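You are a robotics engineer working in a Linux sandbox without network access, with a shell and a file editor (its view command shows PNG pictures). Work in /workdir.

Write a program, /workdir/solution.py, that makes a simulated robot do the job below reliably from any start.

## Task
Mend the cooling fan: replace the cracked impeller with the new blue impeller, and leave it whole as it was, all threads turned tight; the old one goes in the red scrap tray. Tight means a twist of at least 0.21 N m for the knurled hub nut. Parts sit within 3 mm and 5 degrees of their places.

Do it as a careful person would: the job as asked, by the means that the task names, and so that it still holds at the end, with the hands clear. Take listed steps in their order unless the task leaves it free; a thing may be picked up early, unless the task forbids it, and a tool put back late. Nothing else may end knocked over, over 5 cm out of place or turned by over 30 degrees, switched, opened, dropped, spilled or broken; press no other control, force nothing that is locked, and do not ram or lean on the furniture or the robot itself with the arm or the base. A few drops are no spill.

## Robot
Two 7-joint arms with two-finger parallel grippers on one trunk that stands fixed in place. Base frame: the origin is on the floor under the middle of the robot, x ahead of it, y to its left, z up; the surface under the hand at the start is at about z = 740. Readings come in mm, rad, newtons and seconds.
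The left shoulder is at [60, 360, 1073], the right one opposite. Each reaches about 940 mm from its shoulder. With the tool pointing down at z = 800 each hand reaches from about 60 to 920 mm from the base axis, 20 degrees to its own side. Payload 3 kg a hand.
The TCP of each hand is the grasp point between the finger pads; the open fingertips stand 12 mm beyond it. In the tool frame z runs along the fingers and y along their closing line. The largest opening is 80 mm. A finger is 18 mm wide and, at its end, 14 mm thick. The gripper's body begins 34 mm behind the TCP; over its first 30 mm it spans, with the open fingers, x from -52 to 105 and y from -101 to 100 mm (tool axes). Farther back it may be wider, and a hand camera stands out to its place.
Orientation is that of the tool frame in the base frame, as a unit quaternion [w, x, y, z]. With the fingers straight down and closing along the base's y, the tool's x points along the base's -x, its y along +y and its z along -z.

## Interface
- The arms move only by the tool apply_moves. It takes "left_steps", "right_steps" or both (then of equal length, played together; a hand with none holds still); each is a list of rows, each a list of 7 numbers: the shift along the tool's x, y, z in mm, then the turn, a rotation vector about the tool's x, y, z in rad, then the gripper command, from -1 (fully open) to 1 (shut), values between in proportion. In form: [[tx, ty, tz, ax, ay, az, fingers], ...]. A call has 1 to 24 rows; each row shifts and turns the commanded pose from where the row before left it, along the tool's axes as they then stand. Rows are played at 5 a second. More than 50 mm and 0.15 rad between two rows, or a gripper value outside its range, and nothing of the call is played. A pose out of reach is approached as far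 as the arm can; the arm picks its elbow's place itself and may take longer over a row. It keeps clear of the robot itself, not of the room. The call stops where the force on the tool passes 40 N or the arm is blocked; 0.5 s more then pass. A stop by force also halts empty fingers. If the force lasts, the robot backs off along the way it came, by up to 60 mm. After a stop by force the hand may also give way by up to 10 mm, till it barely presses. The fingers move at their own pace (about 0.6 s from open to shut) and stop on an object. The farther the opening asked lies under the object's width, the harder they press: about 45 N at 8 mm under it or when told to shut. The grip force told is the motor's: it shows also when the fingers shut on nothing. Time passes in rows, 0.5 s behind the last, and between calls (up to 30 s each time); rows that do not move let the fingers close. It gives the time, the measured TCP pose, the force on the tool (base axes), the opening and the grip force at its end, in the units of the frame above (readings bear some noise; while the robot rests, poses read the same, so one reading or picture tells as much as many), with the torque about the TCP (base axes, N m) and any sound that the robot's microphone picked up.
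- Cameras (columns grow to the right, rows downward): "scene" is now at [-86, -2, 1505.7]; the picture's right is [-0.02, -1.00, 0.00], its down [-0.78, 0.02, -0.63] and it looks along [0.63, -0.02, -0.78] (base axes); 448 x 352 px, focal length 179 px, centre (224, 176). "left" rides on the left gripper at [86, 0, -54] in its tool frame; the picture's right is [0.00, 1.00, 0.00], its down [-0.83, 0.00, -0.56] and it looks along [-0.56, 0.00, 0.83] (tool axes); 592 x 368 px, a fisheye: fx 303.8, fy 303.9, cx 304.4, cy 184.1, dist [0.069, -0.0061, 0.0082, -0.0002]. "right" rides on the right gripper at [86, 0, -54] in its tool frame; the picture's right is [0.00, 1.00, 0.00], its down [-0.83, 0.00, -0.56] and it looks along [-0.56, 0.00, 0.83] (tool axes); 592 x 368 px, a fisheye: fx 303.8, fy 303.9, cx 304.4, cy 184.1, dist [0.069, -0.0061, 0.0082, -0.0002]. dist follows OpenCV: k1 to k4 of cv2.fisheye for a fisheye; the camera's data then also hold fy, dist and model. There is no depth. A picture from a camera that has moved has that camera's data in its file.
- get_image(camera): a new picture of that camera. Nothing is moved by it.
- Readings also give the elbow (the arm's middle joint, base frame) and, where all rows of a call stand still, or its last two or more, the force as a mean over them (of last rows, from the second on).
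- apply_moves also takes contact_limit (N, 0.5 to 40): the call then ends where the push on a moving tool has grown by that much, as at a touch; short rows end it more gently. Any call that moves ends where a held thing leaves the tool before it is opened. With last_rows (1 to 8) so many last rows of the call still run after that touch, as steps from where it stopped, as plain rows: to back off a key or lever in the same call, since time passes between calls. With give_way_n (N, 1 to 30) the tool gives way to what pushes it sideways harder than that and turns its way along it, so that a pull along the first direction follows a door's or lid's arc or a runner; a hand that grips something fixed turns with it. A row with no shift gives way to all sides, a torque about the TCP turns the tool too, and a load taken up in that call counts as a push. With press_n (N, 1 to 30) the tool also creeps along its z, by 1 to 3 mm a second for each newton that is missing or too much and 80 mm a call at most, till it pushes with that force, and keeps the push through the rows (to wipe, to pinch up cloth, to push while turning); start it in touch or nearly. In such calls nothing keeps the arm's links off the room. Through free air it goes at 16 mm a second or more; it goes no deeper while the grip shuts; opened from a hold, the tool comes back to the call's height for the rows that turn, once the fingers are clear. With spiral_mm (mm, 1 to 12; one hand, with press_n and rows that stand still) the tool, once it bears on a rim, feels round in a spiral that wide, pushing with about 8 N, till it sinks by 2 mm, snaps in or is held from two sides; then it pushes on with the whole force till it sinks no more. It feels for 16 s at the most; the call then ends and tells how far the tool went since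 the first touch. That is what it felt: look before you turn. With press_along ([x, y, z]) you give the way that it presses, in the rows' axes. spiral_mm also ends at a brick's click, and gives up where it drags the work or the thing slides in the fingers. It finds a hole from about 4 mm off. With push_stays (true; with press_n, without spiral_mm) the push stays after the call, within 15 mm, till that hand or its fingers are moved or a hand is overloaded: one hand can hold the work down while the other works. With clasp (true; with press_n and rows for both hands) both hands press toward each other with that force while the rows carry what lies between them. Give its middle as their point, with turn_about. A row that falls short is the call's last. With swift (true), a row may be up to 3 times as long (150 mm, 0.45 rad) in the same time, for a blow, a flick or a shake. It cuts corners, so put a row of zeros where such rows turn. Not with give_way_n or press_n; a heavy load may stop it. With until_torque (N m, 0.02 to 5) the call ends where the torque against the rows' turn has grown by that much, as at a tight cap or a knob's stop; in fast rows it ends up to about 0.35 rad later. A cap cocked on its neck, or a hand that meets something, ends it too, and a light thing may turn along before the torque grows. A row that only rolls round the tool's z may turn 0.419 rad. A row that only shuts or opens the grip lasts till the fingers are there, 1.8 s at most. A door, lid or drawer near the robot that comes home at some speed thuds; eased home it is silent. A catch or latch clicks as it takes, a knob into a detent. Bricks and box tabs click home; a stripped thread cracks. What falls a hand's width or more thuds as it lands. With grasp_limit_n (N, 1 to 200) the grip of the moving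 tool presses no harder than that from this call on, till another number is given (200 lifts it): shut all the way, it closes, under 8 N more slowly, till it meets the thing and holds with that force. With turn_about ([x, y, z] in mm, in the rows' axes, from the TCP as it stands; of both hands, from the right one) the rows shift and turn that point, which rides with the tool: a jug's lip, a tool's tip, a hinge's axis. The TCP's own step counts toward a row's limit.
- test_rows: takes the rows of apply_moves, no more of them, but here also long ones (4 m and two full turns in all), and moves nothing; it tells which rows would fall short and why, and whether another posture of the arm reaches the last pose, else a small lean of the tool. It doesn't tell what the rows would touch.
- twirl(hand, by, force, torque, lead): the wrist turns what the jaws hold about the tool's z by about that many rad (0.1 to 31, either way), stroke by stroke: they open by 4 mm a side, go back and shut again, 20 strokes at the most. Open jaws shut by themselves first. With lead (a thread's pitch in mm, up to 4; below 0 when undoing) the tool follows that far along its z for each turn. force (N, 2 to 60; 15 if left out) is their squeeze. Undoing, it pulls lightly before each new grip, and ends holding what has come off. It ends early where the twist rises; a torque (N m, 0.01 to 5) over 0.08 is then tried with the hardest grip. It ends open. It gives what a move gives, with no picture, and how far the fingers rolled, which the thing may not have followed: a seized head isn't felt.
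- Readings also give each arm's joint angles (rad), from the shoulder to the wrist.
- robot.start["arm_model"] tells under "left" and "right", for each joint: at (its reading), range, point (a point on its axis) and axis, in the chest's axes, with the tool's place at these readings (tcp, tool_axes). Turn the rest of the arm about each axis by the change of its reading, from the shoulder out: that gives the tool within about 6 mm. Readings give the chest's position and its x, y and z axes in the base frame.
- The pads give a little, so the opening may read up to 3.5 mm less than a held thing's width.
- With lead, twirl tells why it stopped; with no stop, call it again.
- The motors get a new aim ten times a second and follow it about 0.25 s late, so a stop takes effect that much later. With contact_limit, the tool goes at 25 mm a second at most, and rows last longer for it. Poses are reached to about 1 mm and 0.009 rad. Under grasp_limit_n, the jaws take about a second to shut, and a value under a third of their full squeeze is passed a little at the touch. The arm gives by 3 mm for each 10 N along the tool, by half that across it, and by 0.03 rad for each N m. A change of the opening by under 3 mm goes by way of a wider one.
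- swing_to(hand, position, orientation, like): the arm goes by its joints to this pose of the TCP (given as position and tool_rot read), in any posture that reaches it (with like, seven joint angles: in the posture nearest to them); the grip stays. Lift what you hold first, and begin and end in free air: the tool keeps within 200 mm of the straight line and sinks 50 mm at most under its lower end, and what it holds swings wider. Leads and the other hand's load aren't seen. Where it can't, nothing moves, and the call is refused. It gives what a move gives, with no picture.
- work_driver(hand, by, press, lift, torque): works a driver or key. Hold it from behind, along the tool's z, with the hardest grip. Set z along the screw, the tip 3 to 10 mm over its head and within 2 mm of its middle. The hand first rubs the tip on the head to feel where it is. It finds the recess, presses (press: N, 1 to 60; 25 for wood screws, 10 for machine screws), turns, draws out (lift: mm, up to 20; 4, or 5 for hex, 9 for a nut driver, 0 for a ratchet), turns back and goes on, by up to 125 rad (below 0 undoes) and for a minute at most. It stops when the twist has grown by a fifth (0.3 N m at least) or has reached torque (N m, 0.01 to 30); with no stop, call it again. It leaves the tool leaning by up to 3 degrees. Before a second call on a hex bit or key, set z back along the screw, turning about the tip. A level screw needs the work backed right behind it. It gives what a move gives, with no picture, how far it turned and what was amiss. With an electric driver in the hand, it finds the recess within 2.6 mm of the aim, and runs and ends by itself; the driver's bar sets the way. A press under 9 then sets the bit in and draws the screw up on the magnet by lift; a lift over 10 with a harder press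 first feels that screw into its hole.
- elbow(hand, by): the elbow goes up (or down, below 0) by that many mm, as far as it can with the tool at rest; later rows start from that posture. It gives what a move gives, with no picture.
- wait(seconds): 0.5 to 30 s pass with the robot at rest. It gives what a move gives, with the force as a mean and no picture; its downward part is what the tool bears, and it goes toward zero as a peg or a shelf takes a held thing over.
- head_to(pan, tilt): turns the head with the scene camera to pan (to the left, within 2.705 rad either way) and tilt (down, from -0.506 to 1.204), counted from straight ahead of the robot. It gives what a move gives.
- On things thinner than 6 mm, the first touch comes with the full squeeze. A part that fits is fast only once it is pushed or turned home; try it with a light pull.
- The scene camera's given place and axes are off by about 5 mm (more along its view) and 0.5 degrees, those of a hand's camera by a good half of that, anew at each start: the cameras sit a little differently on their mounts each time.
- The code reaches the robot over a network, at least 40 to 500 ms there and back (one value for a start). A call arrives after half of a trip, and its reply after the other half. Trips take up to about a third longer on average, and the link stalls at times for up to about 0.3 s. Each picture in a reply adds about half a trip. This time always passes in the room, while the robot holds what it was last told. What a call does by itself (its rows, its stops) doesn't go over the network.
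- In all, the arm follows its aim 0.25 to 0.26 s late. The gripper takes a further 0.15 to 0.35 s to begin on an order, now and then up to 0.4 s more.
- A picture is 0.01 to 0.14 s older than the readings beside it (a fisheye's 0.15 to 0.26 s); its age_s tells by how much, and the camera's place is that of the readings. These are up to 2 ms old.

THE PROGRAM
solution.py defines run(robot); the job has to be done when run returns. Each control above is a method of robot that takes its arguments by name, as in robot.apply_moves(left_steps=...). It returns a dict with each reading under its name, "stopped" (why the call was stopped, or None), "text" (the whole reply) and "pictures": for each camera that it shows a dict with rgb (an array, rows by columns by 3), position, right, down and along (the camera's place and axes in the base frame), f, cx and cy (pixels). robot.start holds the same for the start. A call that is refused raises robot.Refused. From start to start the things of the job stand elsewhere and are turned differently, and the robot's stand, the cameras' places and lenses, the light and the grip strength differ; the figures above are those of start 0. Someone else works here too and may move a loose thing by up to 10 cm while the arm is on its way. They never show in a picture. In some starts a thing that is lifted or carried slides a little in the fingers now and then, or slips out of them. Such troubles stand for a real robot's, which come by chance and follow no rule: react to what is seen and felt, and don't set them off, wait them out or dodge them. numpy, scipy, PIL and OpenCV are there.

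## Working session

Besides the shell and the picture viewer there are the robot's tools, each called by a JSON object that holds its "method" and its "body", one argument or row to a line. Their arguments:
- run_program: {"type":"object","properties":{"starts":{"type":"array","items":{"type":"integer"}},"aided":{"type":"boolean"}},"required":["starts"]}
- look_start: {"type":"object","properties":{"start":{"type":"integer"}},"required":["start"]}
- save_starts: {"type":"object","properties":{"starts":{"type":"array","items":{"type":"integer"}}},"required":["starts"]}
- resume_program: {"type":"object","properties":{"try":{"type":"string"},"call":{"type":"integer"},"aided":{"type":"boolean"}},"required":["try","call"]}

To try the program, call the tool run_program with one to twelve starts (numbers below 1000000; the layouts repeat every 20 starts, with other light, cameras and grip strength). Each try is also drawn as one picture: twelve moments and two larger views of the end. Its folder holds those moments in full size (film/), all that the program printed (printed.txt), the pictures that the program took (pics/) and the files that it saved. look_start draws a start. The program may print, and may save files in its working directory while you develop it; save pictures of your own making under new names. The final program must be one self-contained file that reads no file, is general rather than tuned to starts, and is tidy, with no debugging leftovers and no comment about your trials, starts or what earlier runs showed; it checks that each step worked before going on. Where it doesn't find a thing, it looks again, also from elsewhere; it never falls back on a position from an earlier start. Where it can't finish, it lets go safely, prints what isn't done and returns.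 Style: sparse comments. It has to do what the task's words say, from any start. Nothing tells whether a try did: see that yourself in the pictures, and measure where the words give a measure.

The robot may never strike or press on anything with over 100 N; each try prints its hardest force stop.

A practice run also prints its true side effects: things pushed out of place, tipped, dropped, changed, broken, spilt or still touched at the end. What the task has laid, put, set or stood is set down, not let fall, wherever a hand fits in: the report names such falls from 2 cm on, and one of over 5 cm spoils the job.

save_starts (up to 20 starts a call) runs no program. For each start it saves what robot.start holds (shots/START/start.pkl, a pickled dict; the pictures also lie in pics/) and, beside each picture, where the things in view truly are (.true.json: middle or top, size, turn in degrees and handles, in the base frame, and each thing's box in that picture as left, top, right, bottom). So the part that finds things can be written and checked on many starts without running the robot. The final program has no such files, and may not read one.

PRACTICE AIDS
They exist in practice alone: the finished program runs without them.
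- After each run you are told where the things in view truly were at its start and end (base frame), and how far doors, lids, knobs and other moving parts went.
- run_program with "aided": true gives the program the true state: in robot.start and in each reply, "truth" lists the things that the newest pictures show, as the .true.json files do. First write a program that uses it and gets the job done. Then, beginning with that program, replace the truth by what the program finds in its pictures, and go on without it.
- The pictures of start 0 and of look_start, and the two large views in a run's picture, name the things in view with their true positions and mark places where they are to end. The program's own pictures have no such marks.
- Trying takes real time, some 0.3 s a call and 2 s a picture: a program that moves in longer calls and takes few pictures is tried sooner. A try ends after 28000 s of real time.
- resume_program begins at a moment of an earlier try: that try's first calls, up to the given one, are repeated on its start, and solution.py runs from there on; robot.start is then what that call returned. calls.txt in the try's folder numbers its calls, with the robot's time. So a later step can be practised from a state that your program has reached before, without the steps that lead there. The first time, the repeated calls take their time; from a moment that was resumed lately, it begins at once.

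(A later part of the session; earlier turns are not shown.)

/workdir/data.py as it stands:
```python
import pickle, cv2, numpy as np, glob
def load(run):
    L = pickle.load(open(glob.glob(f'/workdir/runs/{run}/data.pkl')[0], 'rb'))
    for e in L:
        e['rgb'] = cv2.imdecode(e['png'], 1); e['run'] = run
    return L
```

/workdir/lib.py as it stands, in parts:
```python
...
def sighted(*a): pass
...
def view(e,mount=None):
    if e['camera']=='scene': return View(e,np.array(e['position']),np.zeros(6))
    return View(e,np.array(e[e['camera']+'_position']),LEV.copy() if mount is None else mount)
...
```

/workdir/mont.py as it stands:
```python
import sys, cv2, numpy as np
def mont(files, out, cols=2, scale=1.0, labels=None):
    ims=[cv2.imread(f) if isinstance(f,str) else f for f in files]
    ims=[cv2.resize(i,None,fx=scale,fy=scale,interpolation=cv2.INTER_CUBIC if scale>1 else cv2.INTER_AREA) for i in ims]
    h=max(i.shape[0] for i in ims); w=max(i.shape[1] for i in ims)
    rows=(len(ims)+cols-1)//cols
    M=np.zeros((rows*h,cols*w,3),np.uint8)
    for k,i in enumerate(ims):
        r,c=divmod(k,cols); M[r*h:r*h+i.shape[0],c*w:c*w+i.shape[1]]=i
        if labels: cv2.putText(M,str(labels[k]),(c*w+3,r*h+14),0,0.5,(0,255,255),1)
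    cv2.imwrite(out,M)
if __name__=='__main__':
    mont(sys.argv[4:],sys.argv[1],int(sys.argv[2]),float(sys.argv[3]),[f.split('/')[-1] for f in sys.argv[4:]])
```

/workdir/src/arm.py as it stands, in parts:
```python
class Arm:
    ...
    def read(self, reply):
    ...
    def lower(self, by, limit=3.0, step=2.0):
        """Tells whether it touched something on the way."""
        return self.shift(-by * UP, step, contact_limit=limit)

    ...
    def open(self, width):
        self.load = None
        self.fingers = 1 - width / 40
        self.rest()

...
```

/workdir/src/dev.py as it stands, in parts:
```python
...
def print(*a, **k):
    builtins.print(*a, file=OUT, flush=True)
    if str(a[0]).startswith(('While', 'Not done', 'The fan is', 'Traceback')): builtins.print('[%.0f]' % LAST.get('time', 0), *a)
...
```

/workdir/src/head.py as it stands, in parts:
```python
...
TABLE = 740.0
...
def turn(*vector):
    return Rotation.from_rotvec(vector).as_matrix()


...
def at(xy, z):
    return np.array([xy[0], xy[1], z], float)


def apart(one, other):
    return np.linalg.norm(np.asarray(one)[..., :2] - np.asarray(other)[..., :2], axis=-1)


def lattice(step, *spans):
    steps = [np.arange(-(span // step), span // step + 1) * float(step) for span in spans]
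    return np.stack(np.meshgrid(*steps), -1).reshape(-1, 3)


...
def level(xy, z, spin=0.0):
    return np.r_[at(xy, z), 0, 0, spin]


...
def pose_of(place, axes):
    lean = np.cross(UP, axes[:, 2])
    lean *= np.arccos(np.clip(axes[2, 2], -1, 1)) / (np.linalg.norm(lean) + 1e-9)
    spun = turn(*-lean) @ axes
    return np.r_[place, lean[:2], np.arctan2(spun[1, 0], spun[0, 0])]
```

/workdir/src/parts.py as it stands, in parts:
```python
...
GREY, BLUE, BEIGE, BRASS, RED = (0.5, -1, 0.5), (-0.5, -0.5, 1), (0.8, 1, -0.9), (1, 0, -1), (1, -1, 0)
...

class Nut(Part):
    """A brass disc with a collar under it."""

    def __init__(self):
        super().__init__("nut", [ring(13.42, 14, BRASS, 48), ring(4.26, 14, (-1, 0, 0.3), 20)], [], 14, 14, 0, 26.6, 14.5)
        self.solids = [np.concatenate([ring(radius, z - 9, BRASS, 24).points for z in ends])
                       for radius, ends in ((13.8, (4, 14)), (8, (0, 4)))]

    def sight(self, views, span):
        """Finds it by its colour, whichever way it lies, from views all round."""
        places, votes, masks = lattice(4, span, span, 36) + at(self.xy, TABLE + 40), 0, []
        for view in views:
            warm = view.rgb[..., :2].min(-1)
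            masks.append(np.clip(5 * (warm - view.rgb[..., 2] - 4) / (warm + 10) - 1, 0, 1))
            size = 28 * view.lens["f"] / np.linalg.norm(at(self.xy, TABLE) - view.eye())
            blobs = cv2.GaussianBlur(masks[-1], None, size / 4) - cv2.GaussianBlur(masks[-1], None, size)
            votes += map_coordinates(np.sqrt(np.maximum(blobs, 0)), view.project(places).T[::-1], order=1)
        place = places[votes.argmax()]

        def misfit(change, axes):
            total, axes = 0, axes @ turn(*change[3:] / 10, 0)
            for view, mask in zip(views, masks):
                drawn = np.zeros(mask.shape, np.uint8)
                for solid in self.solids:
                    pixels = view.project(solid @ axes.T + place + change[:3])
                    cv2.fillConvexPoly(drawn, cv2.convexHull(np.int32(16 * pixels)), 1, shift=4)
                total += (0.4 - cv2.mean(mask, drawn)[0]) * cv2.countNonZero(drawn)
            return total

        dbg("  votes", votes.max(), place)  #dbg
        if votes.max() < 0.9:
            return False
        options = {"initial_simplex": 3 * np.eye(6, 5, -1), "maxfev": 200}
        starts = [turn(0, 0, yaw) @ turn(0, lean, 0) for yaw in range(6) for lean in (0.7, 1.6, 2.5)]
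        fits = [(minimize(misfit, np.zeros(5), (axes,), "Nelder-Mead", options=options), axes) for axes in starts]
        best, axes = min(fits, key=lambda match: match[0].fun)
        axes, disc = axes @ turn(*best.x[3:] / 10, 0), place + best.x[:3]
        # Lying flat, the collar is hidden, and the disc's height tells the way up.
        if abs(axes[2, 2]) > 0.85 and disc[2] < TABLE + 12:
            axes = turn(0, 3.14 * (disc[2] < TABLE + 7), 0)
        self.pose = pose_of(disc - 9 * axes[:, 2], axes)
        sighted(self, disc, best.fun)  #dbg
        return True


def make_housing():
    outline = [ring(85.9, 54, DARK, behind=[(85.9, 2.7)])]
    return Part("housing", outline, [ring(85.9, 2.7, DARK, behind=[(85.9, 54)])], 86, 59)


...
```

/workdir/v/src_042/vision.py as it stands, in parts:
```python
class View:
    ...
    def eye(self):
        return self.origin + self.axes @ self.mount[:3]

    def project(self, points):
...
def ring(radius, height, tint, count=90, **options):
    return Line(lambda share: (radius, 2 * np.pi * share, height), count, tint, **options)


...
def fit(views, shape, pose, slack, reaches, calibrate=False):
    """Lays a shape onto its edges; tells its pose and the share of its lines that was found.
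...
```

```bash
cd /workdir; for s in 0 1 3 4 5 6 7 8 9; do echo "== $s"; grep -h "^Trouble" runs/043_start$s/log.txt | cut -c1-120 | uniq -c; done; echo; grep -h "sighted" runs/043_start[0134]/log.txt | cut -c1-190 | sed "s/array//g; s/'//g" | head -60
```

```text
== 0
      1 Trouble: right 0: the left hand can't get to [ 356. -184.  836.]
      2 Trouble: right 1: the fingers missed the nut
      1 Trouble: right 1: the left hand can't get to [ 355. -185.  837.]
      1 Trouble: drop 4: the nut slipped out of the right hand
== 1
      1 Trouble: drop 0: the nut isn't under the hand
      1 Trouble: right 3: the fingers missed the nut
      5 Trouble: right 3: the nut isn't to be found
== 3
      1 Trouble: nut: the nut slipped out of the right hand
      1 Trouble: right 1: the nut slipped out of the left hand
      1 Trouble: right 3: the fingers missed the nut
      5 Trouble: right 3: the nut isn't to be found
== 4
      1 Trouble: right 0: the fingers missed the nut
      3 Trouble: right 1: the fingers missed the nut
== 5
      1 Trouble: drop 1: the nut slipped out of the left hand
      4 Trouble: drop 1: the fingers missed the nut
      1 Trouble: right 3: the fingers missed the nut
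      1 Trouble: right 3: the left hand can't get to [ 849.  322. 1080.]
      4 Trouble: right 3: the left hand can't get to [ 848.  297. 1080.]
== 6
      1 Trouble: drop 2: the nut slipped out of the left hand
      1 Trouble: right 2: the nut slipped out of the right hand
      2 Trouble: right 3: the fingers missed the nut
      4 Trouble: right 3: the nut isn't to be found
== 7
      6 Trouble: right 0: the fingers missed the nut
== 8
      1 Trouble: right 0: the right hand can't get to [ 252. -213.  817.]
      1 Trouble: right 0: the left hand can't get to [ 350. -145.  836.]
      5 Trouble: right 1: the fingers missed the nut
      1 Trouble: right 3: the left hand can't get to [ 350. -145.  836.]
      3 Trouble: right 4: the fingers missed the nut
      3 Trouble: right 4: the nut isn't to be found
== 9
      1 Trouble: nut: the nut slipped out of the left hand
      1 Trouble: nut: the fingers missed the nut
      4 Trouble: nut: the nut isn't to be found

[347]   sighted 37 disc [516.21 155.61 746.95] lean 86 dir -5 fun -1190 (err, ([-2.8,  0.8, -0.2]), true, [517.0, 155.0, 747.0], t, 180)
[362]   sighted 40 disc [517.95 155.34 745.48] lean 180 dir 0 fun -1667 (err, ([0.9, 0.3, 0.5]), true, [517.0, 155.0, 747.0], t, 180)
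[413]   sighted 45 disc [ 358.8 -186.3  745.3] lean 88 dir 165 fun -1028 (err, ([ 1.7, -0.8, -1.8]), true, [359.0, -186.0, 747.0], t, 180)
[456]   sighted 50 disc [ 337.5  -169.7   746.41] lean 180 dir 0 fun -1446 (err, ([ 0.5, -0.7,  1.4]), true, [337.0, -169.0, 747.0], t, 180)
[555]   sighted 59 disc [415.89 374.75 749.83] lean 0 dir -0 fun -1744 (err, ([-0.1, -0.2,  0.8]), true, [416.0, 375.0, 747.0], t, 0)
[610]   sighted 68 disc [389.3  114.43 756.08] lean 157 dir 69 fun -1688 (err, ([-1. , -0.3, -0.1]), true, [390.0, 114.0, 758.0], t, 164)
[625]   sighted 71 disc [389.8  114.95 755.75] lean 86 dir -104 fun -1219 (err, ([ 0.3,  2.9, -2.4]), true, [390.0, 114.0, 758.0], t, 164)
[668]   sighted 75 disc [394.74 107.89 750.49] lean 119 dir 108 fun -1436 (err, ([ 0.3, -0.8, -2.5]), true, [395.0, 107.0, 754.0], t, 138)
[716]   sighted 79 disc [408.96  85.88 748.3 ] lean 115 dir -29 fun -1051 (err, ([-2.6,  1.8,  2.1]), true, [410.0, 85.0, 747.0], t, 180)
[769]   sighted 84 disc [ 360.99 -184.31  746.23] lean 180 dir 0 fun -1157 (err, ([-0. , -0.3,  1.2]), true, [361.0, -184.0, 747.0], t, 180)
[876]   sighted 93 disc [415.51 374.82 749.82] lean 147 dir -47 fun -1756 (err, ([-1.2,  0.6,  4.5]), true, [416.0, 375.0, 747.0], t, 0)
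[930]   sighted 98 disc [ 375.39 -203.87  748.92] lean 95 dir 163 fun -1024 (err, ([ 2.3, -1.4,  2.1]), true, [375.0, -203.0, 747.0], t, 0)
[975]   sighted 103 disc [ 330.73 -172.73  750.12] lean 0 dir -0 fun -1388 (err, ([-0.3,  0.3,  1.1]), true, [331.0, -173.0, 747.0], t, 0)
[1030]   sighted 112 disc [ 267.39 -139.73  749.95] lean 0 dir -0 fun -1717 (err, ([0.4, 0.3, 0.9]), true, [267.0, -140.0, 747.0], t, 0)
[1047]   sighted 115 disc [ 267.12 -139.84  749.87] lean 0 dir -0 fun -1700 (err, ([0.1, 0.2, 0.9]), true, [267.0, -140.0, 747.0], t, 0)
[1109]   sighted 124 disc [421.51 -19.86 782.83] lean 9 dir 138 fun -2504 (err, ([-0.2, -0.1,  0.9]), true, [422.0, -20.0, 780.0], t, 9)
[1155]   sighted 129 disc [ 355.6  -185.87  749.16] lean 90 dir 165 fun -1148 (err, ([ 1.5, -0.4,  2.1]), true, [356.0, -186.0, 747.0], t, 0)
[1201]   sighted 134 disc [ 318.66 -173.19  749.96] lean 0 dir -0 fun -1378 (err, ([-0.3, -0.2,  1. ]), true, [319.0, -173.0, 747.0], t, 0)
[1248]   sighted 142 disc [ 318.78 -171.38  749.43] lean 0 dir -0 fun -1230 (err, ([-0.2, -0.4,  0.4]), true, [319.0, -171.0, 747.0], t, 0)
[1300]   sighted 150 disc [416.79 -55.19 803.92] lean 4 dir 133 fun -2987 (err, ([-0.1, -0.3, -0.1]), true, [417.0, -55.0, 802.0], t, 0)
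[1346]   sighted 155 disc [ 359.89 -190.12  749.46] lean 89 dir 166 fun -1177 (err, ([ 1.8, -0.6,  2.4]), true, [360.0, -190.0, 747.0], t, 0)
[1390]   sighted 160 disc [ 333.4  -174.66  750.14] lean 0 dir -0 fun -1333 (err, ([ 0.4, -0.7,  1.1]), true, [333.0, -174.0, 747.0], t, 0)
[360]   sighted 41 disc [265.34 -59.83 748.24] lean 0 dir -0 fun -1374 (err, ([-0.7, -0.8, -0.8]), true, [266.0, -59.0, 747.0], t, 0)
[376]   sighted 44 disc [265.91 -59.43 750.14] lean 0 dir -0 fun -1564 (err, ([-0.1, -0.4,  1.1]), true, [266.0, -59.0, 747.0], t, 0)
[434]   sighted 54 disc [444.97  17.01 752.71] lean 115 dir -8 fun -1023 (err, ([-2.8,  0.3,  6.6]), true, [446.0, 17.0, 747.0], t, 0)
[481]   sighted 59 disc [343.67 -74.05 750.2 ] lean 0 dir -0 fun -1306 (err, ([ 0.7, -0. ,  1.2]), true, [343.0, -74.0, 747.0], t, 0)
[552]   sighted 69 disc [322.76 -38.29 745.25] lean 180 dir 0 fun -1339 (err, ([-0.2, -0.3,  0.2]), true, [323.0, -38.0, 747.0], t, 180)
[569]   sighted 72 disc [323.23 -39.05 745.98] lean 180 dir 0 fun -1348 (err, ([ 0.2, -1.1,  1. ]), true, [323.0, -38.0, 747.0], t, 180)
[655]   sighted 78 disc [349.3  -69.73 752.31] lean 119 dir -86 fun -1117 (err, ([0.2, 3. , 6.3]), true, [349.0, -71.0, 747.0], t, 0)
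[701]   sighted 83 disc [ 402.62 -357.99  749.35] lean 0 dir -0 fun -1469 (err, ([-0.4, -1. ,  0.4]), true, [403.0, -357.0, 747.0], t, 0)
[760]   sighted 93 disc [492.55  34.2  750.55] lean 96 dir 157 fun 229 (err, ([ 2.4, -1.6, -3.2]), true, [492.0, 35.0, 754.0], t, 90)
[332]   sighted 31 disc [610.36 -60.89 804.81] lean 176 dir -90 fun -3570 (err, ([0.4, 0.2, 4.8]), true, [610.0, -61.0, 802.0], t, 0)
[381]   sighted 36 disc [409.95  49.34 750.08] lean 0 dir -0 fun -1820 (err, ([-0.1, -0.7,  1.1]), true, [410.0, 50.0, 747.0], t, 0)
[450]   sighted 44 disc [492.42   4.92 749.58] lean 0 dir -0 fun -1792 (err, ([-0.6, -0.1,  0.6]), true, [493.0, 5.0, 747.0], t, 0)
[496]   sighted 49 disc [435.03  80.41 750.2 ] lean 0 dir -0 fun -1814 (err, ([ 0. , -0.6,  1.2]), true, [435.0, 81.0, 747.0], t, 0)
[564]   sighted 59 disc [470.5   26.32 750.49] lean 0 dir -0 fun -1844 (err, ([ 0.5, -0.7,  1.5]), true, [470.0, 27.0, 747.0], t, 0)
[610]   sighted 63 disc [469.75  26.95 750.71] lean 0 dir -0 fun -1812 (err, ([-0.2, -0.1,  1.7]), true, [470.0, 27.0, 747.0], t, 0)
[657]   sighted 68 disc [429.17  74.88 750.58] lean 0 dir -0 fun -1801 (err, ([ 0.2, -0.1,  1.6]), true, [429.0, 75.0, 747.0], t, 0)
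[720]   sighted 77 disc [359.89  60.95 752.99] lean 89 dir 177 fun -1011 (err, ([-0.1, -0.2, -1. ]), true, [362.0, 61.0, 754.0], t, 90)
[737]   sighted 80 disc [360.04  61.11 752.95] lean 92 dir 175 fun -1023 (err, ([ 0. , -0.1, -1. ]), true, [362.0, 61.0, 754.0], t, 90)
[789]   sighted 85 disc [350.92   0.12 750.53] lean 0 dir -0 fun -1838 (err, ([0.9, 0.1, 1.5]), true, [350.0, 0.0, 747.0], t, 0)
[847]   sighted 94 disc [594.77 -15.07 754.33] lean 113 dir -147 fun -440 (err, ([ 0.3, -0.1,  0.1]), true, [596.0, -14.0, 755.0], t, 121)
[864]   sighted 97 disc [594.54 -15.49 755.65] lean 90 dir 103 fun -282 (err, ([-1. , -3.4,  0.7]), true, [596.0, -14.0, 755.0], t, 121)
[908]   sighted 101 disc [661.87 308.83 216.12] lean 79 dir 91 fun -48 (err, ([  58.9,  315.9, -531.3]), true, [603.0, -9.0, 747.0], t, 180)
[369]   sighted 37 disc [ 544.87 -178.56  749.97] lean 148 dir 57 fun -1619 (err, ([-0.7, -1.5,  4.7]), true, [545.0, -178.0, 747.0], t, 0)
[416]   sighted 41 disc [ 572.7  -158.3   750.11] lean 0 dir -0 fun -1746 (err, ([-0.3, -0.3,  1.1]), true, [573.0, -158.0, 747.0], t, 0)
[467]   sighted 46 disc [ 409.8  -285.06  750.03] lean 0 dir -0 fun -1345 (err, ([-0.2, -1.1,  1. ]), true, [410.0, -284.0, 747.0], t, 0)
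[522]   sighted 55 disc [ 541.32 -177.58  750.86] lean 0 dir -0 fun -1648 (err, ([ 0.3, -0.6,  1.9]), true, [541.0, -177.0, 747.0], t, 0)
[564]   sighted 59 disc [ 551.95 -173.7   749.57] lean 0 dir -0 fun -1765 (err, ([1. , 0.3, 0.6]), true, [551.0, -174.0, 747.0], t, 0)
[606]   sighted 63 disc [ 560.51 -169.05  750.08] lean 0 dir -0 fun -1749 (err, ([ 0.5, -0.1,  1.1]), true, [560.0, -169.0, 747.0], t, 0)
[649]   sighted 67 disc [ 600.18 -163.2   749.91] lean 0 dir -0 fun -1741 (err, ([ 0.2, -0.2,  0.9]), true, [600.0, -163.0, 747.0], t, 0)
[665]   sighted 70 disc [ 600.18 -163.72  749.83] lean 0 dir -0 fun -1724 (err, ([ 0.2, -0.7,  0.8]), true, [600.0, -163.0, 747.0], t, 0)
[720]   sighted 75 disc [ 409.09 -283.15  750.29] lean 0 dir -0 fun -1449 (err, ([ 0.1, -0.2,  1.3]), true, [409.0, -283.0, 747.0], t, 0)
[779]   sighted 84 disc [ 575.07 -149.2   750.43] lean 0 dir -0 fun -1708 (err, ([ 0.1, -0.2,  1.4]), true, [575.0, -149.0, 747.0], t, 0)
[828]   sighted 89 disc [ 406.65 -286.31  749.46] lean 146 dir 55 fun -1358 (err, ([-1. , -1.2,  4.1]), true, [407.0, -286.0, 747.0], t, 0)
[881]   sighted 94 disc [498.54  76.16 749.85] lean 0 dir -0 fun -1802 (err, ([-0.5,  0.2,  0.8]), true, [499.0, 76.0, 747.0], t, 0)
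[948]   sighted 103 disc [619.18 -14.93 804.58] lean 152 dir 75 fun -2839 (err, ([-0. , -1.8,  4.4]), true, [619.0, -14.0, 802.0], t, 0)
[995]   sighted 108 disc [ 417.51 -259.5   749.48] lean 0 dir -0 fun -1739 (err, ([-0.5,  0.5,  0.5]), true, [418.0, -260.0, 747.0], t, 0)
[1052]   sighted 117 disc [666.35 -74.   797.12] lean 15 dir 13 fun -2954 (err, ([-0.1, -0.1,  0.2]), true, [666.0, -74.0, 795.0], t, 0)
[1102]   sighted 122 disc [ 576.24 -255.43  754.73] lean 150 dir -66 fun -1663 (err, ([-0.2,  1.5,  5.5]), true, [576.0, -256.0, 751.0], t, 0)
```

```bash
cd /workdir && cat > t_sight.py <<'E'
from lib import *
import glob, re, sys
def cases(pattern):
    out=[]
    for r in sorted(glob.glob('runs/'+pattern)):
        d=load(r.split('/')[1])
        ks=[k for k,e in enumerate(d) if e['label'].startswith('look<sight_nut')]
        for k in ks[::3]:
            es=d[k:k+3]; t=next((e['truth']['nut'] for e in es if 'nut' in e['truth']),None)
            if t and t['centre'][2]>700: out.append((r.split('/')[1],k,es,t))
    return out
if __name__=='__main__':
    C=cases('043_*'); pickle.dump(C,open('v/sight_cases.pkl','wb')); print(len(C))
    ims=[];labs=[]
    for run,k,es,t in C:
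        if (run[-1],k) in (('0',37),('0',45),('0',93),('0',129),('1',54),('1',78),('4',37),('4',89),('0',71),('1',93)):
            for e in es:
                v=view(e,e['mount']); px=v.project(np.array(t['centre']))
                im=cv2.getRectSubPix(e['rgb'],(80,80),(float(px[0]),float(px[1]))); f=im.astype(np.float32)
                warm=f[...,:2].min(-1); m=np.clip(5*(warm-f[...,2]-4)/(warm+10)-1,0,1)
                ims+=[im[...,::-1].copy(),cv2.cvtColor((m*255).astype(np.uint8),cv2.COLOR_GRAY2BGR)]; labs+=['%s/%d t%d'%(run[9:],k,t['tilt']),'']
    mont(ims,'v/m.png',12,1.5,labs)
E
python t_sight.py
```

```text
0Traceback (most recent call last):
  File "/workdir/t_sight.py", line 22, in <module>
    mont(ims,'v/m.png',12,1.5,labs)
    ~~~~^^^^^^^^^^^^^^^^^^^^^^^^^^^
  File "/workdir/mont.py", line 5, in mont
    h=max(i.shape[0] for i in ims); w=max(i.shape[1] for i in ims)
ValueError: max() iterable argument is empty
```

View /workdir/v/m.png

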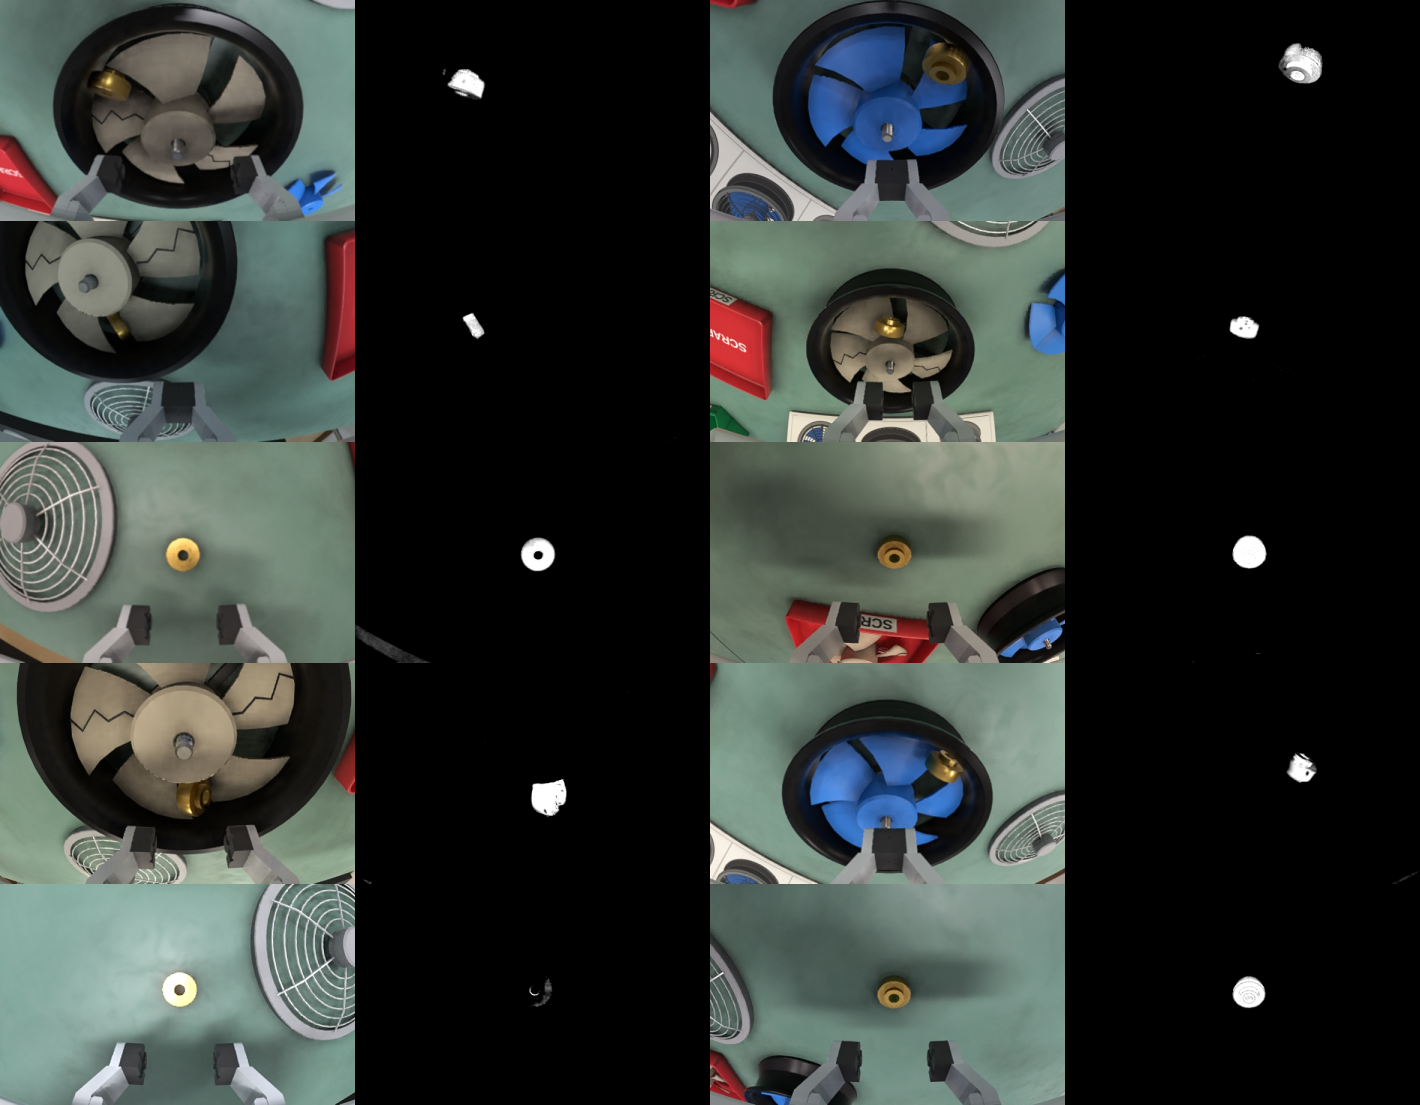

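```bash
cd /workdir && rm v/m.png; sed -i "s/e\['label'\].startswith('look<sight_nut')/e['label'].startswith('sight_nut')/" t_sight.py && python t_sight.py
```

```text
213
```

View /workdir/v/m.png

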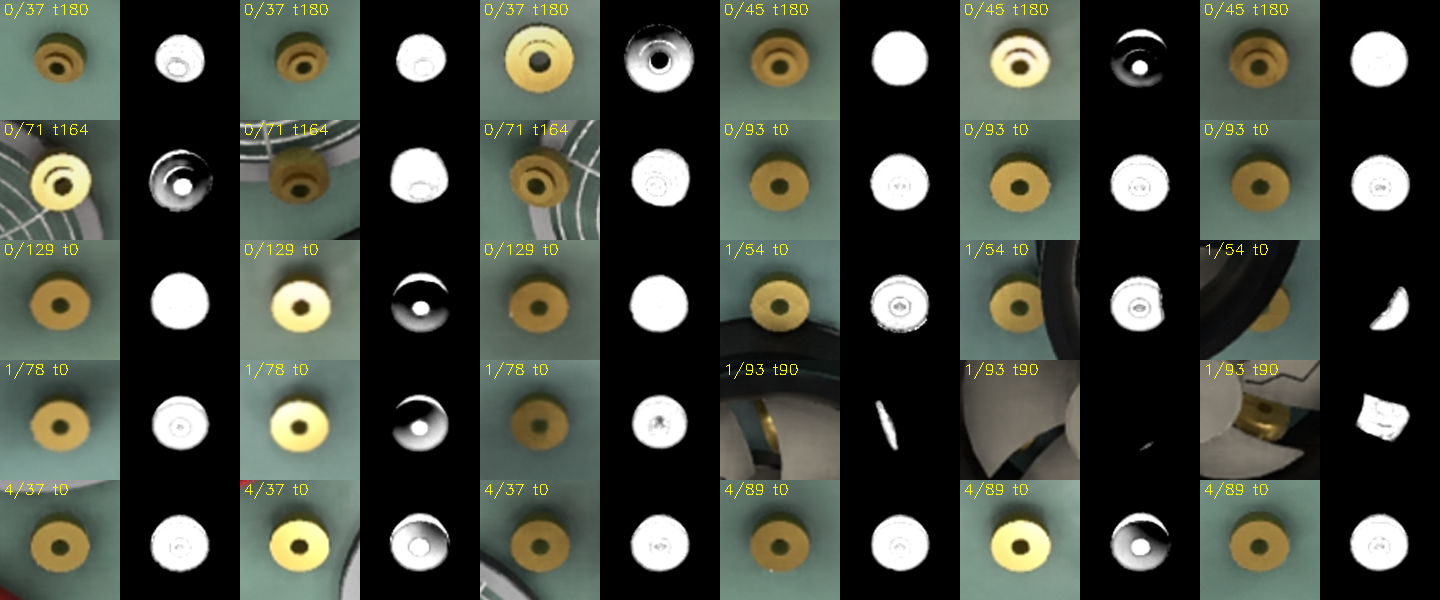

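```bash
cd /workdir && for s in 4 5 7 8 0; do echo "== $s"; grep -h -B4 "^Trouble.*\(missed\|get to\)" runs/043_start$s/log.txt | grep "sighted\|grasp\|##" | sed "s/array//g; s/'//g; s/fun.*true,/true/" | cut -c1-150 | head -9; done; grep -h "meeting\|taker\|taken" runs/043_start1/log.txt | cut -c1-170;  grep -h "slipped" -B3 runs/043_start9/log.txt | cut -c1-150
```

```text
== 4
[369]   sighted 37 disc [ 544.87 -178.56  749.97] lean 148 dir 57 true [545.0, -178.0, 747.0], t, 0)
[384]   grasp nut True [-2.53 -1.02  5.96] 0.0 [208.43  28.65]
[522]   sighted 55 disc [ 541.32 -177.58  750.86] lean 0 dir -0 true [541.0, -177.0, 747.0], t, 0)
[534]   grasp nut True [-5.07 -2.47 11.86] 0.0 [209.    28.65]
[564]   sighted 59 disc [ 551.95 -173.7   749.57] lean 0 dir -0 true [551.0, -174.0, 747.0], t, 0)
[578]   grasp nut True [-6.01 -3.45 10.44] 0.3 [208.98  28.65]
[606]   sighted 63 disc [ 560.51 -169.05  750.08] lean 0 dir -0 true [560.0, -169.0, 747.0], t, 0)
[620]   grasp nut True [-3.87 -4.   10.24] 0.1 [209.12  28.65]
== 5
[430]   sighted 49 disc [537.58  95.83 750.24] lean 36 dir -43 true [538.0, 95.0, 752.0], t, 154)
[440]   grasp nut True [-6.23  2.8  12.81] 0.1 [-199.08   28.65]
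[467]   sighted 53 disc [545.95  90.36 746.25] lean 180 dir 0 true [546.0, 91.0, 747.0], t, 180)
[480]   grasp nut True [-5.92  0.04  9.97] 0.0 [-197.71   28.65]
[508]   sighted 57 disc [549.88  88.16 747.27] lean 110 dir -16 true [550.0, 88.0, 747.0], t, 180)
[521]   grasp nut True [-3.93  2.27 10.47] 0.2 [-197.24   28.65]
[600]   sighted 66 disc [455.62 -28.3  746.54] lean 147 dir 85 true [455.0, -28.0, 747.0], t, 180)
[616]   grasp nut True [0.12 1.28 1.39] 0.0 [84.94 42.97]
[1298]   sighted 143 disc [609.34  73.75 751.26] lean 100 dir 44 true [611.0, 74.0, 750.0], t, 34)
== 7
   ## right 309.4 [ 410.3 -164.8  813. ] right hand out of reach, approached as far as the arm can: row 1 (row 1: joint 3, 6 at its end (1 is at the s
   ## right 310.1 [ 411.5 -164.8  812.1] right hand out of reach, approached as far as the arm can: row 1 (row 1: joint 3, 6 at its end (1 is at the s
   ## right 311.1 [ 413.4 -163.7  808.2] right hand out of reach, approached as far as the arm can: row 2 (row 2: joint 3, 6 at its end (1 is at the s
[312]   grasp nut True [-20.54 -13.4   53.17] 0.1 [212.59  28.65]
[342]   sighted 42 disc [ 436.47 -148.55  750.82] lean 0 dir -0 true [437.0, -148.0, 747.0], t, 0)
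[354]   grasp nut True [-12.94  -7.61  27.7 ] 0.2 [212.59  28.65]
[384]   sighted 46 disc [ 436.66 -148.31  750.52] lean 0 dir -0 true [437.0, -148.0, 747.0], t, 0)
[397]   grasp nut True [-13.23  -7.45  28.09] 0.0 [212.56  28.65]
[427]   sighted 50 disc [ 436.39 -148.19  750.27] lean 0 dir -0 true [437.0, -148.0, 747.0], t, 0)
== 8
   ## right 328.8 [ 258.  -204.5  824.7] right hand out of reach, approached as far as the arm can: row 1 (row 1: joint 4 at its end (1 is at the shou
   ## right 329.6 [ 258.1 -205.3  822.5] right hand out of reach, approached as far as the arm can: row 1 (row 1: joint 4 at its end (1 is at the shou
   ## right 330.4 [ 257.9 -206.3  821.5] right hand out of reach, approached as far as the arm can: row 1 (row 1: joint 4 at its end (1 is at the shou
   ## right 331.2 [ 257.9 -207.4  819.9] right hand out of reach, approached as far as the arm can: row 1 (row 1: joint 4 at its end (1 is at the shou
   ## left 409.7 [ 357.3 -132.5  844.9] left hand out of reach, approached as far as the arm can: row 1 (row 1: joint 1, 2 at its end (1 is at the sho
   ## left 410.5 [ 357.3 -132.6  845. ] left hand out of reach, approached as far as the arm can: row 1 (row 1: joint 1, 2 at its end (1 is at the sho
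   ## left 411.3 [ 357.2 -132.6  845. ] left hand out of reach, approached as far as the arm can: row 1 (row 1: joint 1, 2 at its end (1 is at the sho
   ## left 412.1 [ 357.3 -132.6  845. ] left hand out of reach, approached as far as the arm can: row 1 (row 1: joint 1, 2 at its end (1 is at the sho
[497]   sighted 62 disc [461.75 195.72 751.01] lean 34 dir -4 true [461.0, 196.0, 749.0], t, 19)
== 0
   ## left 513.0 [ 369.  -154.5  852.2] left hand out of reach, approached as far as the arm can: row 5 (row 5: joint 1, 2 at its end (1 is at the sho
   ## left 514.0 [ 368.5 -154.5  852.4] left hand out of reach, approached as far as the arm can: row 1 (row 1: joint 1, 2 at its end (1 is at the sho
   ## left 514.9 [ 368.5 -154.5  852.4] left hand out of reach, approached as far as the arm can: row 1 (row 1: joint 1, 2 at its end (1 is at the sho
   ## left 515.8 [ 368.5 -154.5  852.4] left hand out of reach, approached as far as the arm can: row 1 (row 1: joint 1, 2 at its end (1 is at the sho
[610]   sighted 68 disc [389.3  114.43 756.08] lean 157 dir 69 true [390.0, 114.0, 758.0], t, 164)
[625]   sighted 71 disc [389.8  114.95 755.75] lean 86 dir -104 true [390.0, 114.0, 758.0], t, 164)
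[642]   grasp nut True [-4.89  3.93 11.5 ] 0.0 [-223.68   28.65]
[668]   sighted 75 disc [394.74 107.89 750.49] lean 119 dir 108 true [395.0, 107.0, 754.0], t, 138)
[684]   grasp nut True [-3.48  3.79  9.05] 0.2 [-225.83   28.65]
[594]   meeting right [450.1  -1.2 961.7] [-0.  1.  0.] [-0.71  0.   -0.71] [-0.81  1.65  1.23  2.04 -2.66 -0.4   0.04]
[600]   meeting left [451.5  80.  960.8] [ 0. -1.  0.] [ 0.7  -0.   -0.71] [ 0.47  0.21 -0.27  2.56  1.79  1.55 -1.96]
[602]   taker False [-0.33 39.68 -0.35] [ 0.2  0.1 -0.7]
[603]   taker False [-0.63 31.18 -0.75] [0.6 0.2 0.5]
[605]   taker False [-0.23  7.58  0.25] [ 0.5 -0.3 -0.4]
[607]   taken 27.0 [ 0.86 -0.04 -0.4 ]
[237]   hold nut [ 0.73 -0.11 13.06] [0.09 0.02 0.  ]
[237] spot nut [425. -55. 740.] -20.9 87.95
   ## left 239.4 [520.1 -18.2 835.3] stopped in row 8 (left hand): the held thing left the tool; the commanded pose is now the measured one
Trouble: nut: the nut slipped out of the left hand
```

```bash
cd /workdir && python - <<'E'
a=open('src/parts.py').read(); i=a.index('class Nut'); j=a.index('def make_housing')
a=a[:i]+'''class Nut(Part):
    """A brass disc with a collar under it."""

    def __init__(self):
        super().__init__("nut", self.face(14), [], 14, 14, width=26.6, grip=14.5)
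        self.solids = [np.concatenate([ring(radius, z - 7, BRASS, 24).points for z in ends])
                       for radius, ends in ((13.8, (4, 14)), (8, (0, 4)))]

    @staticmethod
    def face(height):
        return [ring(13.42, height, BRASS, 48), ring(4.26, 14, (-1, 0, 0.3), 20)]

    def sight(self, views, span):
        """Finds it by its colour, flat or on its rim, from views all round."""
        places, votes, masks = lattice(4, span, span, 36) + at(self.xy, TABLE + 40), 0, [brass(view) for view in views]
        for view, mask in zip(views, masks):
            size = 28 * view.lens["f"] / np.linalg.norm(at(self.xy, TABLE) - view.eye())
            blobs = cv2.GaussianBlur(mask, None, size / 4) - cv2.GaussianBlur(mask, None, size)
            votes += map_coordinates(np.sqrt(np.maximum(blobs, 0)), view.project(places).T[::-1], order=1)

        def misfit(middle, axes):
            total = 0
            for view, mask in zip(views, masks):
                drawn = np.zeros(mask.shape, np.uint8)
                for solid in self.solids:
                    pixels = view.project(solid @ axes.T + middle)
                    cv2.fillConvexPoly(drawn, cv2.convexHull(np.int32(16 * pixels)), 1, shift=4)
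                total += (0.4 - cv2.mean(mask, drawn)[0]) * cv2.countNonZero(drawn)
            return total

        place = places[votes.argmax()]
        options = {"initial_simplex": place + 3 * np.eye(4, 3, -1), "maxfev": 70}
        ways = [np.eye(3)] + [turn(0, 0, step * np.pi / 8) @ turn(0, np.pi / 2, 0) for step in range(16)]
        fits = [minimize(misfit, place, (axes,), "Nelder-Mead", options=options) for axes in ways]
        best = np.argmin([match.fun for match in fits])
        middle, axes = fits[best].x, ways[best]
        self.info = [votes.max(), fits[best].fun, fits[0].fun, min(match.fun for match in fits[1:]), middle[2], 0, 0]  #dbg
        if votes.max() < 0.9 or fits[best].fun > -100:
            return False
        if best == 0 and middle[2] < TABLE + 12:
            # The collar may be on top, and the disc 4 mm lower.
            shares = [fit(views, self.face(height), level(middle, TABLE), [3, 3, 1, 0, 0, 0], (5, 3, 2))[1] for height in (14, 10)]
            middle[2], axes = TABLE + 7, turn(0, 3.14 * np.argmax(shares), 0)
            self.info[5:] = shares  #dbg
        self.pose = pose_of(middle - 7 * axes[:, 2], axes)
        sighted(self, middle, fits[best].fun)  #dbg
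        return True


def brass(view):
    """How much each pixel looks like brass, or like glare on it."""
    warm = view.rgb[..., :2].min(-1)
    mask = np.clip(5 * (warm - view.rgb[..., 2] - 4) / (warm + 10) - 1, 0, 1)
    return np.maximum(mask, (view.rgb[..., 0] > 235) * cv2.dilate(cv2.blur(mask, (3, 3)), np.ones((41, 41))))


'''+a[j:]
open('src/parts.py','w').write(a)
E
cat > t_sight2.py <<'E'
import os; os.environ['OMP_NUM_THREADS']='1'
from lib import *
from multiprocessing import Pool
cv2.setNumThreads(1)
C=pickle.load(open('v/sight_cases.pkl','rb'))
def one(c):
    run,k,es,t=c; V=[view(e,e['mount']) for e in es]; z=es[0][es[0]['camera']+'_position'][2]
    aim=np.mean([e[e['camera']+'_position'] for e in es],0)
    n=Nut(); n.pose=level(aim,TABLE); t0=time.time(); ok=n.sight(V,z-680)
    H=es[0]['truth'].get('housing') or es[1]['truth'].get('housing') or es[2]['truth'].get('housing')
    return run[9:],k,int(z),ok,np.array(t['centre']),t['tilt'],n.middle-t['centre'],np.degrees(n.lean),n.info,apart(aim,t['centre']),H and apart(H['centre'],t['centre']),time.time()-t0
if __name__=='__main__':
    R=Pool(os.cpu_count()).map(one,C); pickle.dump(R,open('v/sight_res.pkl','wb'))
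    good=0; S={0:[],180:[]}
    for run,k,z,ok,c,tilt,err,lean,info,off,r,dt in R:
        fine=ok and abs(lean-tilt)<25 and np.abs(err).max()<2.5
        if fine: good+=1
        if fine and tilt in S and c[2]==747 and z<900 and off<40: S[tilt].append(info[5:]+[info[2]/info[3]])
        if not fine and (z<900 or ok): print(run,k,z,ok,'z%d t%d r%.0f off%.0f'%(c[2],tilt,r or 0,off),'->',err.round(0),'%.0f'%lean,np.round(info,2).tolist()[:4],np.round(info[5:],2))
    print(good,len(R),np.mean([r[-1] for r in R]))
    for k,v in S.items(): v=np.array(v); print(k,len(v),v.min(0),v.max(0),np.abs(v[:,0]-v[:,1]).min())
E
nproc; time python t_sight2.py | cut -c1-140
```

```text
2
0 37 880 True z747 t180 r154 off71 -> [-3.  1. -0.] 90 [2.3, -1188.3, -1106.05, -1188.3] [0 0]
0 68 880 True z758 t164 r137 off55 -> [-1. -0. -4.] 0 [2.43, -1577.98, -1577.98, -1544.7] [0 0]
0 71 880 True z758 t164 r137 off3 -> [-1.  0. -4.] 0 [2.51, -1632.73, -1632.73, -1576.16] [0 0]
0 75 877 True z754 t138 r128 off18 -> [-2.  2. -2.] 90 [2.44, -1301.38, -1155.29, -1301.38] [0 0]
0 79 881 True z747 t180 r102 off21 -> [ 0.  3. -0.] 90 [2.23, -923.32, -817.44, -923.32] [0 0]
1 54 879 True z747 t0 r98 off1 -> [-2. -3.  4.] 90 [2.18, -945.75, -760.14, -945.75] [0 0]
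1 69 881 True z747 t180 r234 off61 -> [-1.  1. -2.] 90 [2.38, -1261.43, -1254.63, -1261.43] [0 0]
1 93 882 False z754 t90 r50 off34 -> [33. -8. -7.] 0 [1.29, 278.4, 727.09, 278.4] [0 0]
1 97 879 False z754 t90 r58 off13 -> [12.  3. -7.] 0 [0.73, -43.99, -28.68, -43.99] [0 0]
1 113 875 False z754 t90 r58 off14 -> [14.  3. -7.] 0 [0.74, -47.1, 2.05, -47.1] [0 0]
1 129 881 False z754 t90 r58 off13 -> [13.  3. -7.] 0 [0.74, -51.02, -51.02, -39.89] [0 0]
1 145 878 False z754 t90 r58 off12 -> [12.  2. -7.] 0 [0.73, -53.24, -44.74, -53.24] [0 0]
1 161 882 False z754 t90 r58 off14 -> [13.  3. -7.] 0 [0.75, -60.68, -60.68, -35.89] [0 0]
3 94 880 True z755 t121 r48 off62 -> [-4. -4.  1.] 90 [2.13, -434.69, -70.54, -434.69] [0 0]
3 97 879 True z755 t121 r48 off6 -> [-1. -2. -2.] 90 [1.93, -291.36, 121.92, -291.36] [0 0]
3 101 876 False z747 t180 r52 off17 -> [ -6. -16.   0.] 0 [0.9, -54.6, 1.6, -54.6] [0 0]
4 122 877 True z751 t0 r222 off5 -> [ 0.  0. -4.] 0 [2.43, -1603.16, -1603.16, -1526.35] [0.7  0.46]
5 46 879 True z752 t154 r130 off134 -> [-2.  2. -2.] 90 [1.73, -786.31, -769.79, -786.31] [0 0]
5 49 881 True z752 t154 r130 off9 -> [-1.  1. -5.] 180 [2.47, -1466.04, -1466.04, -1454.93] [0.41 0.5 ]
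5 61 879 True z747 t180 r112 off13 -> [-3.  2.  0.] 90 [2.46, -1384.68, -1376.99, -1384.68] [0 0]
5 106 878 True z747 t0 r314 off5 -> [2. 0. 2.] 90 [2.12, -1007.68, -891.87, -1007.68] [0 0]
5 143 881 False z750 t34 r54 off40 -> [ 19. -36.  -3.] 0 [1.78, 17.98, 429.65, 17.98] [0 0]
5 146 879 False z750 t34 r54 off10 -> [-8. -5. -3.] 0 [1.61, -11.67, 424.96, -11.67] [0 0]
5 150 880 False z750 t32 r55 off9 -> [-1. -9. -3.] 0 [0.94, -61.84, 1.2, -61.84] [0 0]
5 153 879 False z750 t32 r55 off340 -> [238. 242.  -3.] 0 [0.32, 0.0, 0.0, 0.0] [0 0]
5 160 879 False z750 t32 r55 off339 -> [238. 241.  -3.] 0 [0.32, 0.0, 0.0, 0.0] [0 0]
5 167 880 False z750 t32 r55 off340 -> [238. 243.  -3.] 0 [0.34, 0.0, 0.0, 0.0] [0 0]
5 174 875 False z750 t32 r55 off339 -> [238. 242.  -3.] 0 [0.31, 0.0, 1.2, 0.0] [0 0]
5 181 878 False z750 t32 r55 off339 -> [238. 242.  -3.] 0 [0.33, 0.0, 0.0, 0.0] [0 0]
6 92 879 True z772 t47 r58 off25 -> [-1. -0.  0.] 90 [2.46, -1471.44, -1366.32, -1471.44] [0 0]
6 96 880 True z748 t6 r56 off20 -> [-1. -2.  6.] 90 [1.87, -112.82, 285.39, -112.82] [0 0]
6 100 877 False z748 t6 r56 off7 -> [-1. -7. -1.] 0 [0.78, 0.4, 0.4, 0.4] [0 0]
6 116 883 False z748 t6 r56 off7 -> [-1. -7. -1.] 0 [0.78, 0.4, 1.6, 0.4] [0 0]
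6 132 876 False z748 t6 r56 off6 -> [-1. -6. -1.] 0 [0.73, 0.4, 0.4, 0.4] [0 0]
6 148 880 False z748 t6 r56 off7 -> [-1. -7. -1.] 0 [0.77, 0.4, 0.8, 0.4] [0 0]
8 62 880 True z749 t19 r169 off3 -> [-2.  0.  1.] 90 [2.28, -1176.58, -1151.57, -1176.58] [0 0]
8 82 880 True z747 t0 r102 off1 -> [1. 3. 4.] 90 [2.45, -1458.51, -1365.14, -1458.51] [0 0]
8 115 879 True z777 t156 r59 off49 -> [-0.  1. -3.] 0 [2.53, -2131.46, -2131.46, -1996.48] [0 0]
8 118 879 True z777 t156 r59 off5 -> [ 1.  3. -2.] 90 [2.46, -1714.08, -1629.19, -1714.08] [0 0]
8 146 879 False z753 t56 r58 off36 -> [-34. -10.  -6.] 0 [1.91, 8.94, 459.58, 8.94] [0 0]
8 150 877 False z747 t0 r55 off10 -> [ -0. -10.   0.] 0 [1.37, 651.33, 1073.56, 651.33] [0 0]
8 154 882 False z747 t0 r55 off15 -> [12. -9.  0.] 0 [1.34, 57.57, 431.55, 57.57] [0 0]
8 158 877 False z747 t0 r55 off12 -> [-10.  -8.   0.] 0 [1.05, -88.71, -88.71, -49.2] [0 0]
8 161 880 False z747 t0 r55 off58 -> [46. 34.  0.] 0 [0.66, -17.32, 0.4, -17.32] [0 0]
8 174 882 False z747 t0 r55 off58 -> [46. 35.  0.] 0 [0.66, -19.83, -19.83, -17.09] [0 0]
8 190 876 False z747 t0 r55 off57 -> [46. 35.  0.] 0 [0.67, -25.86, -25.86, -22.0] [0 0]
9 32 877 True z750 t27 r56 off60 -> [ 0. -3.  3.] 90 [1.96, -188.78, 169.82, -188.78] [0 0]
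9 35 880 False z750 t27 r56 off9 -> [ 2.  8. -3.] 0 [1.64, -29.52, 352.92, -29.52] [0 0]
9 39 877 False z750 t26 r56 off11 -> [ -0. -11.  -3.] 0 [0.52, -46.83, 0.4, -46.83] [0 0]
9 55 877 False z750 t26 r56 off11 -> [ -1. -11.  -3.] 0 [0.53, -56.3, 0.8, -56.3] [0 0]
9 71 882 False z750 t26 r56 off11 -> [ -0. -11.  -3.] 0 [0.52, -55.85, 1.2, -55.85] [0 0]
9 87 880 False z750 t26 r56 off11 -> [ -0. -11.  -3.] 0 [0.52, -55.3, 0.4, -55.3] [0 0]
93 213 1.2971739410794396
0 62 [0.88 0.51 1.03] [1.   0.81 1.13] 0.18627450980392157
180 13 [0.43 0.78 1.02] [0.77 1.   1.14] 0.23039215686274506
real	2m21.286s
user	4m31.554s
sys	0m5.353s
```

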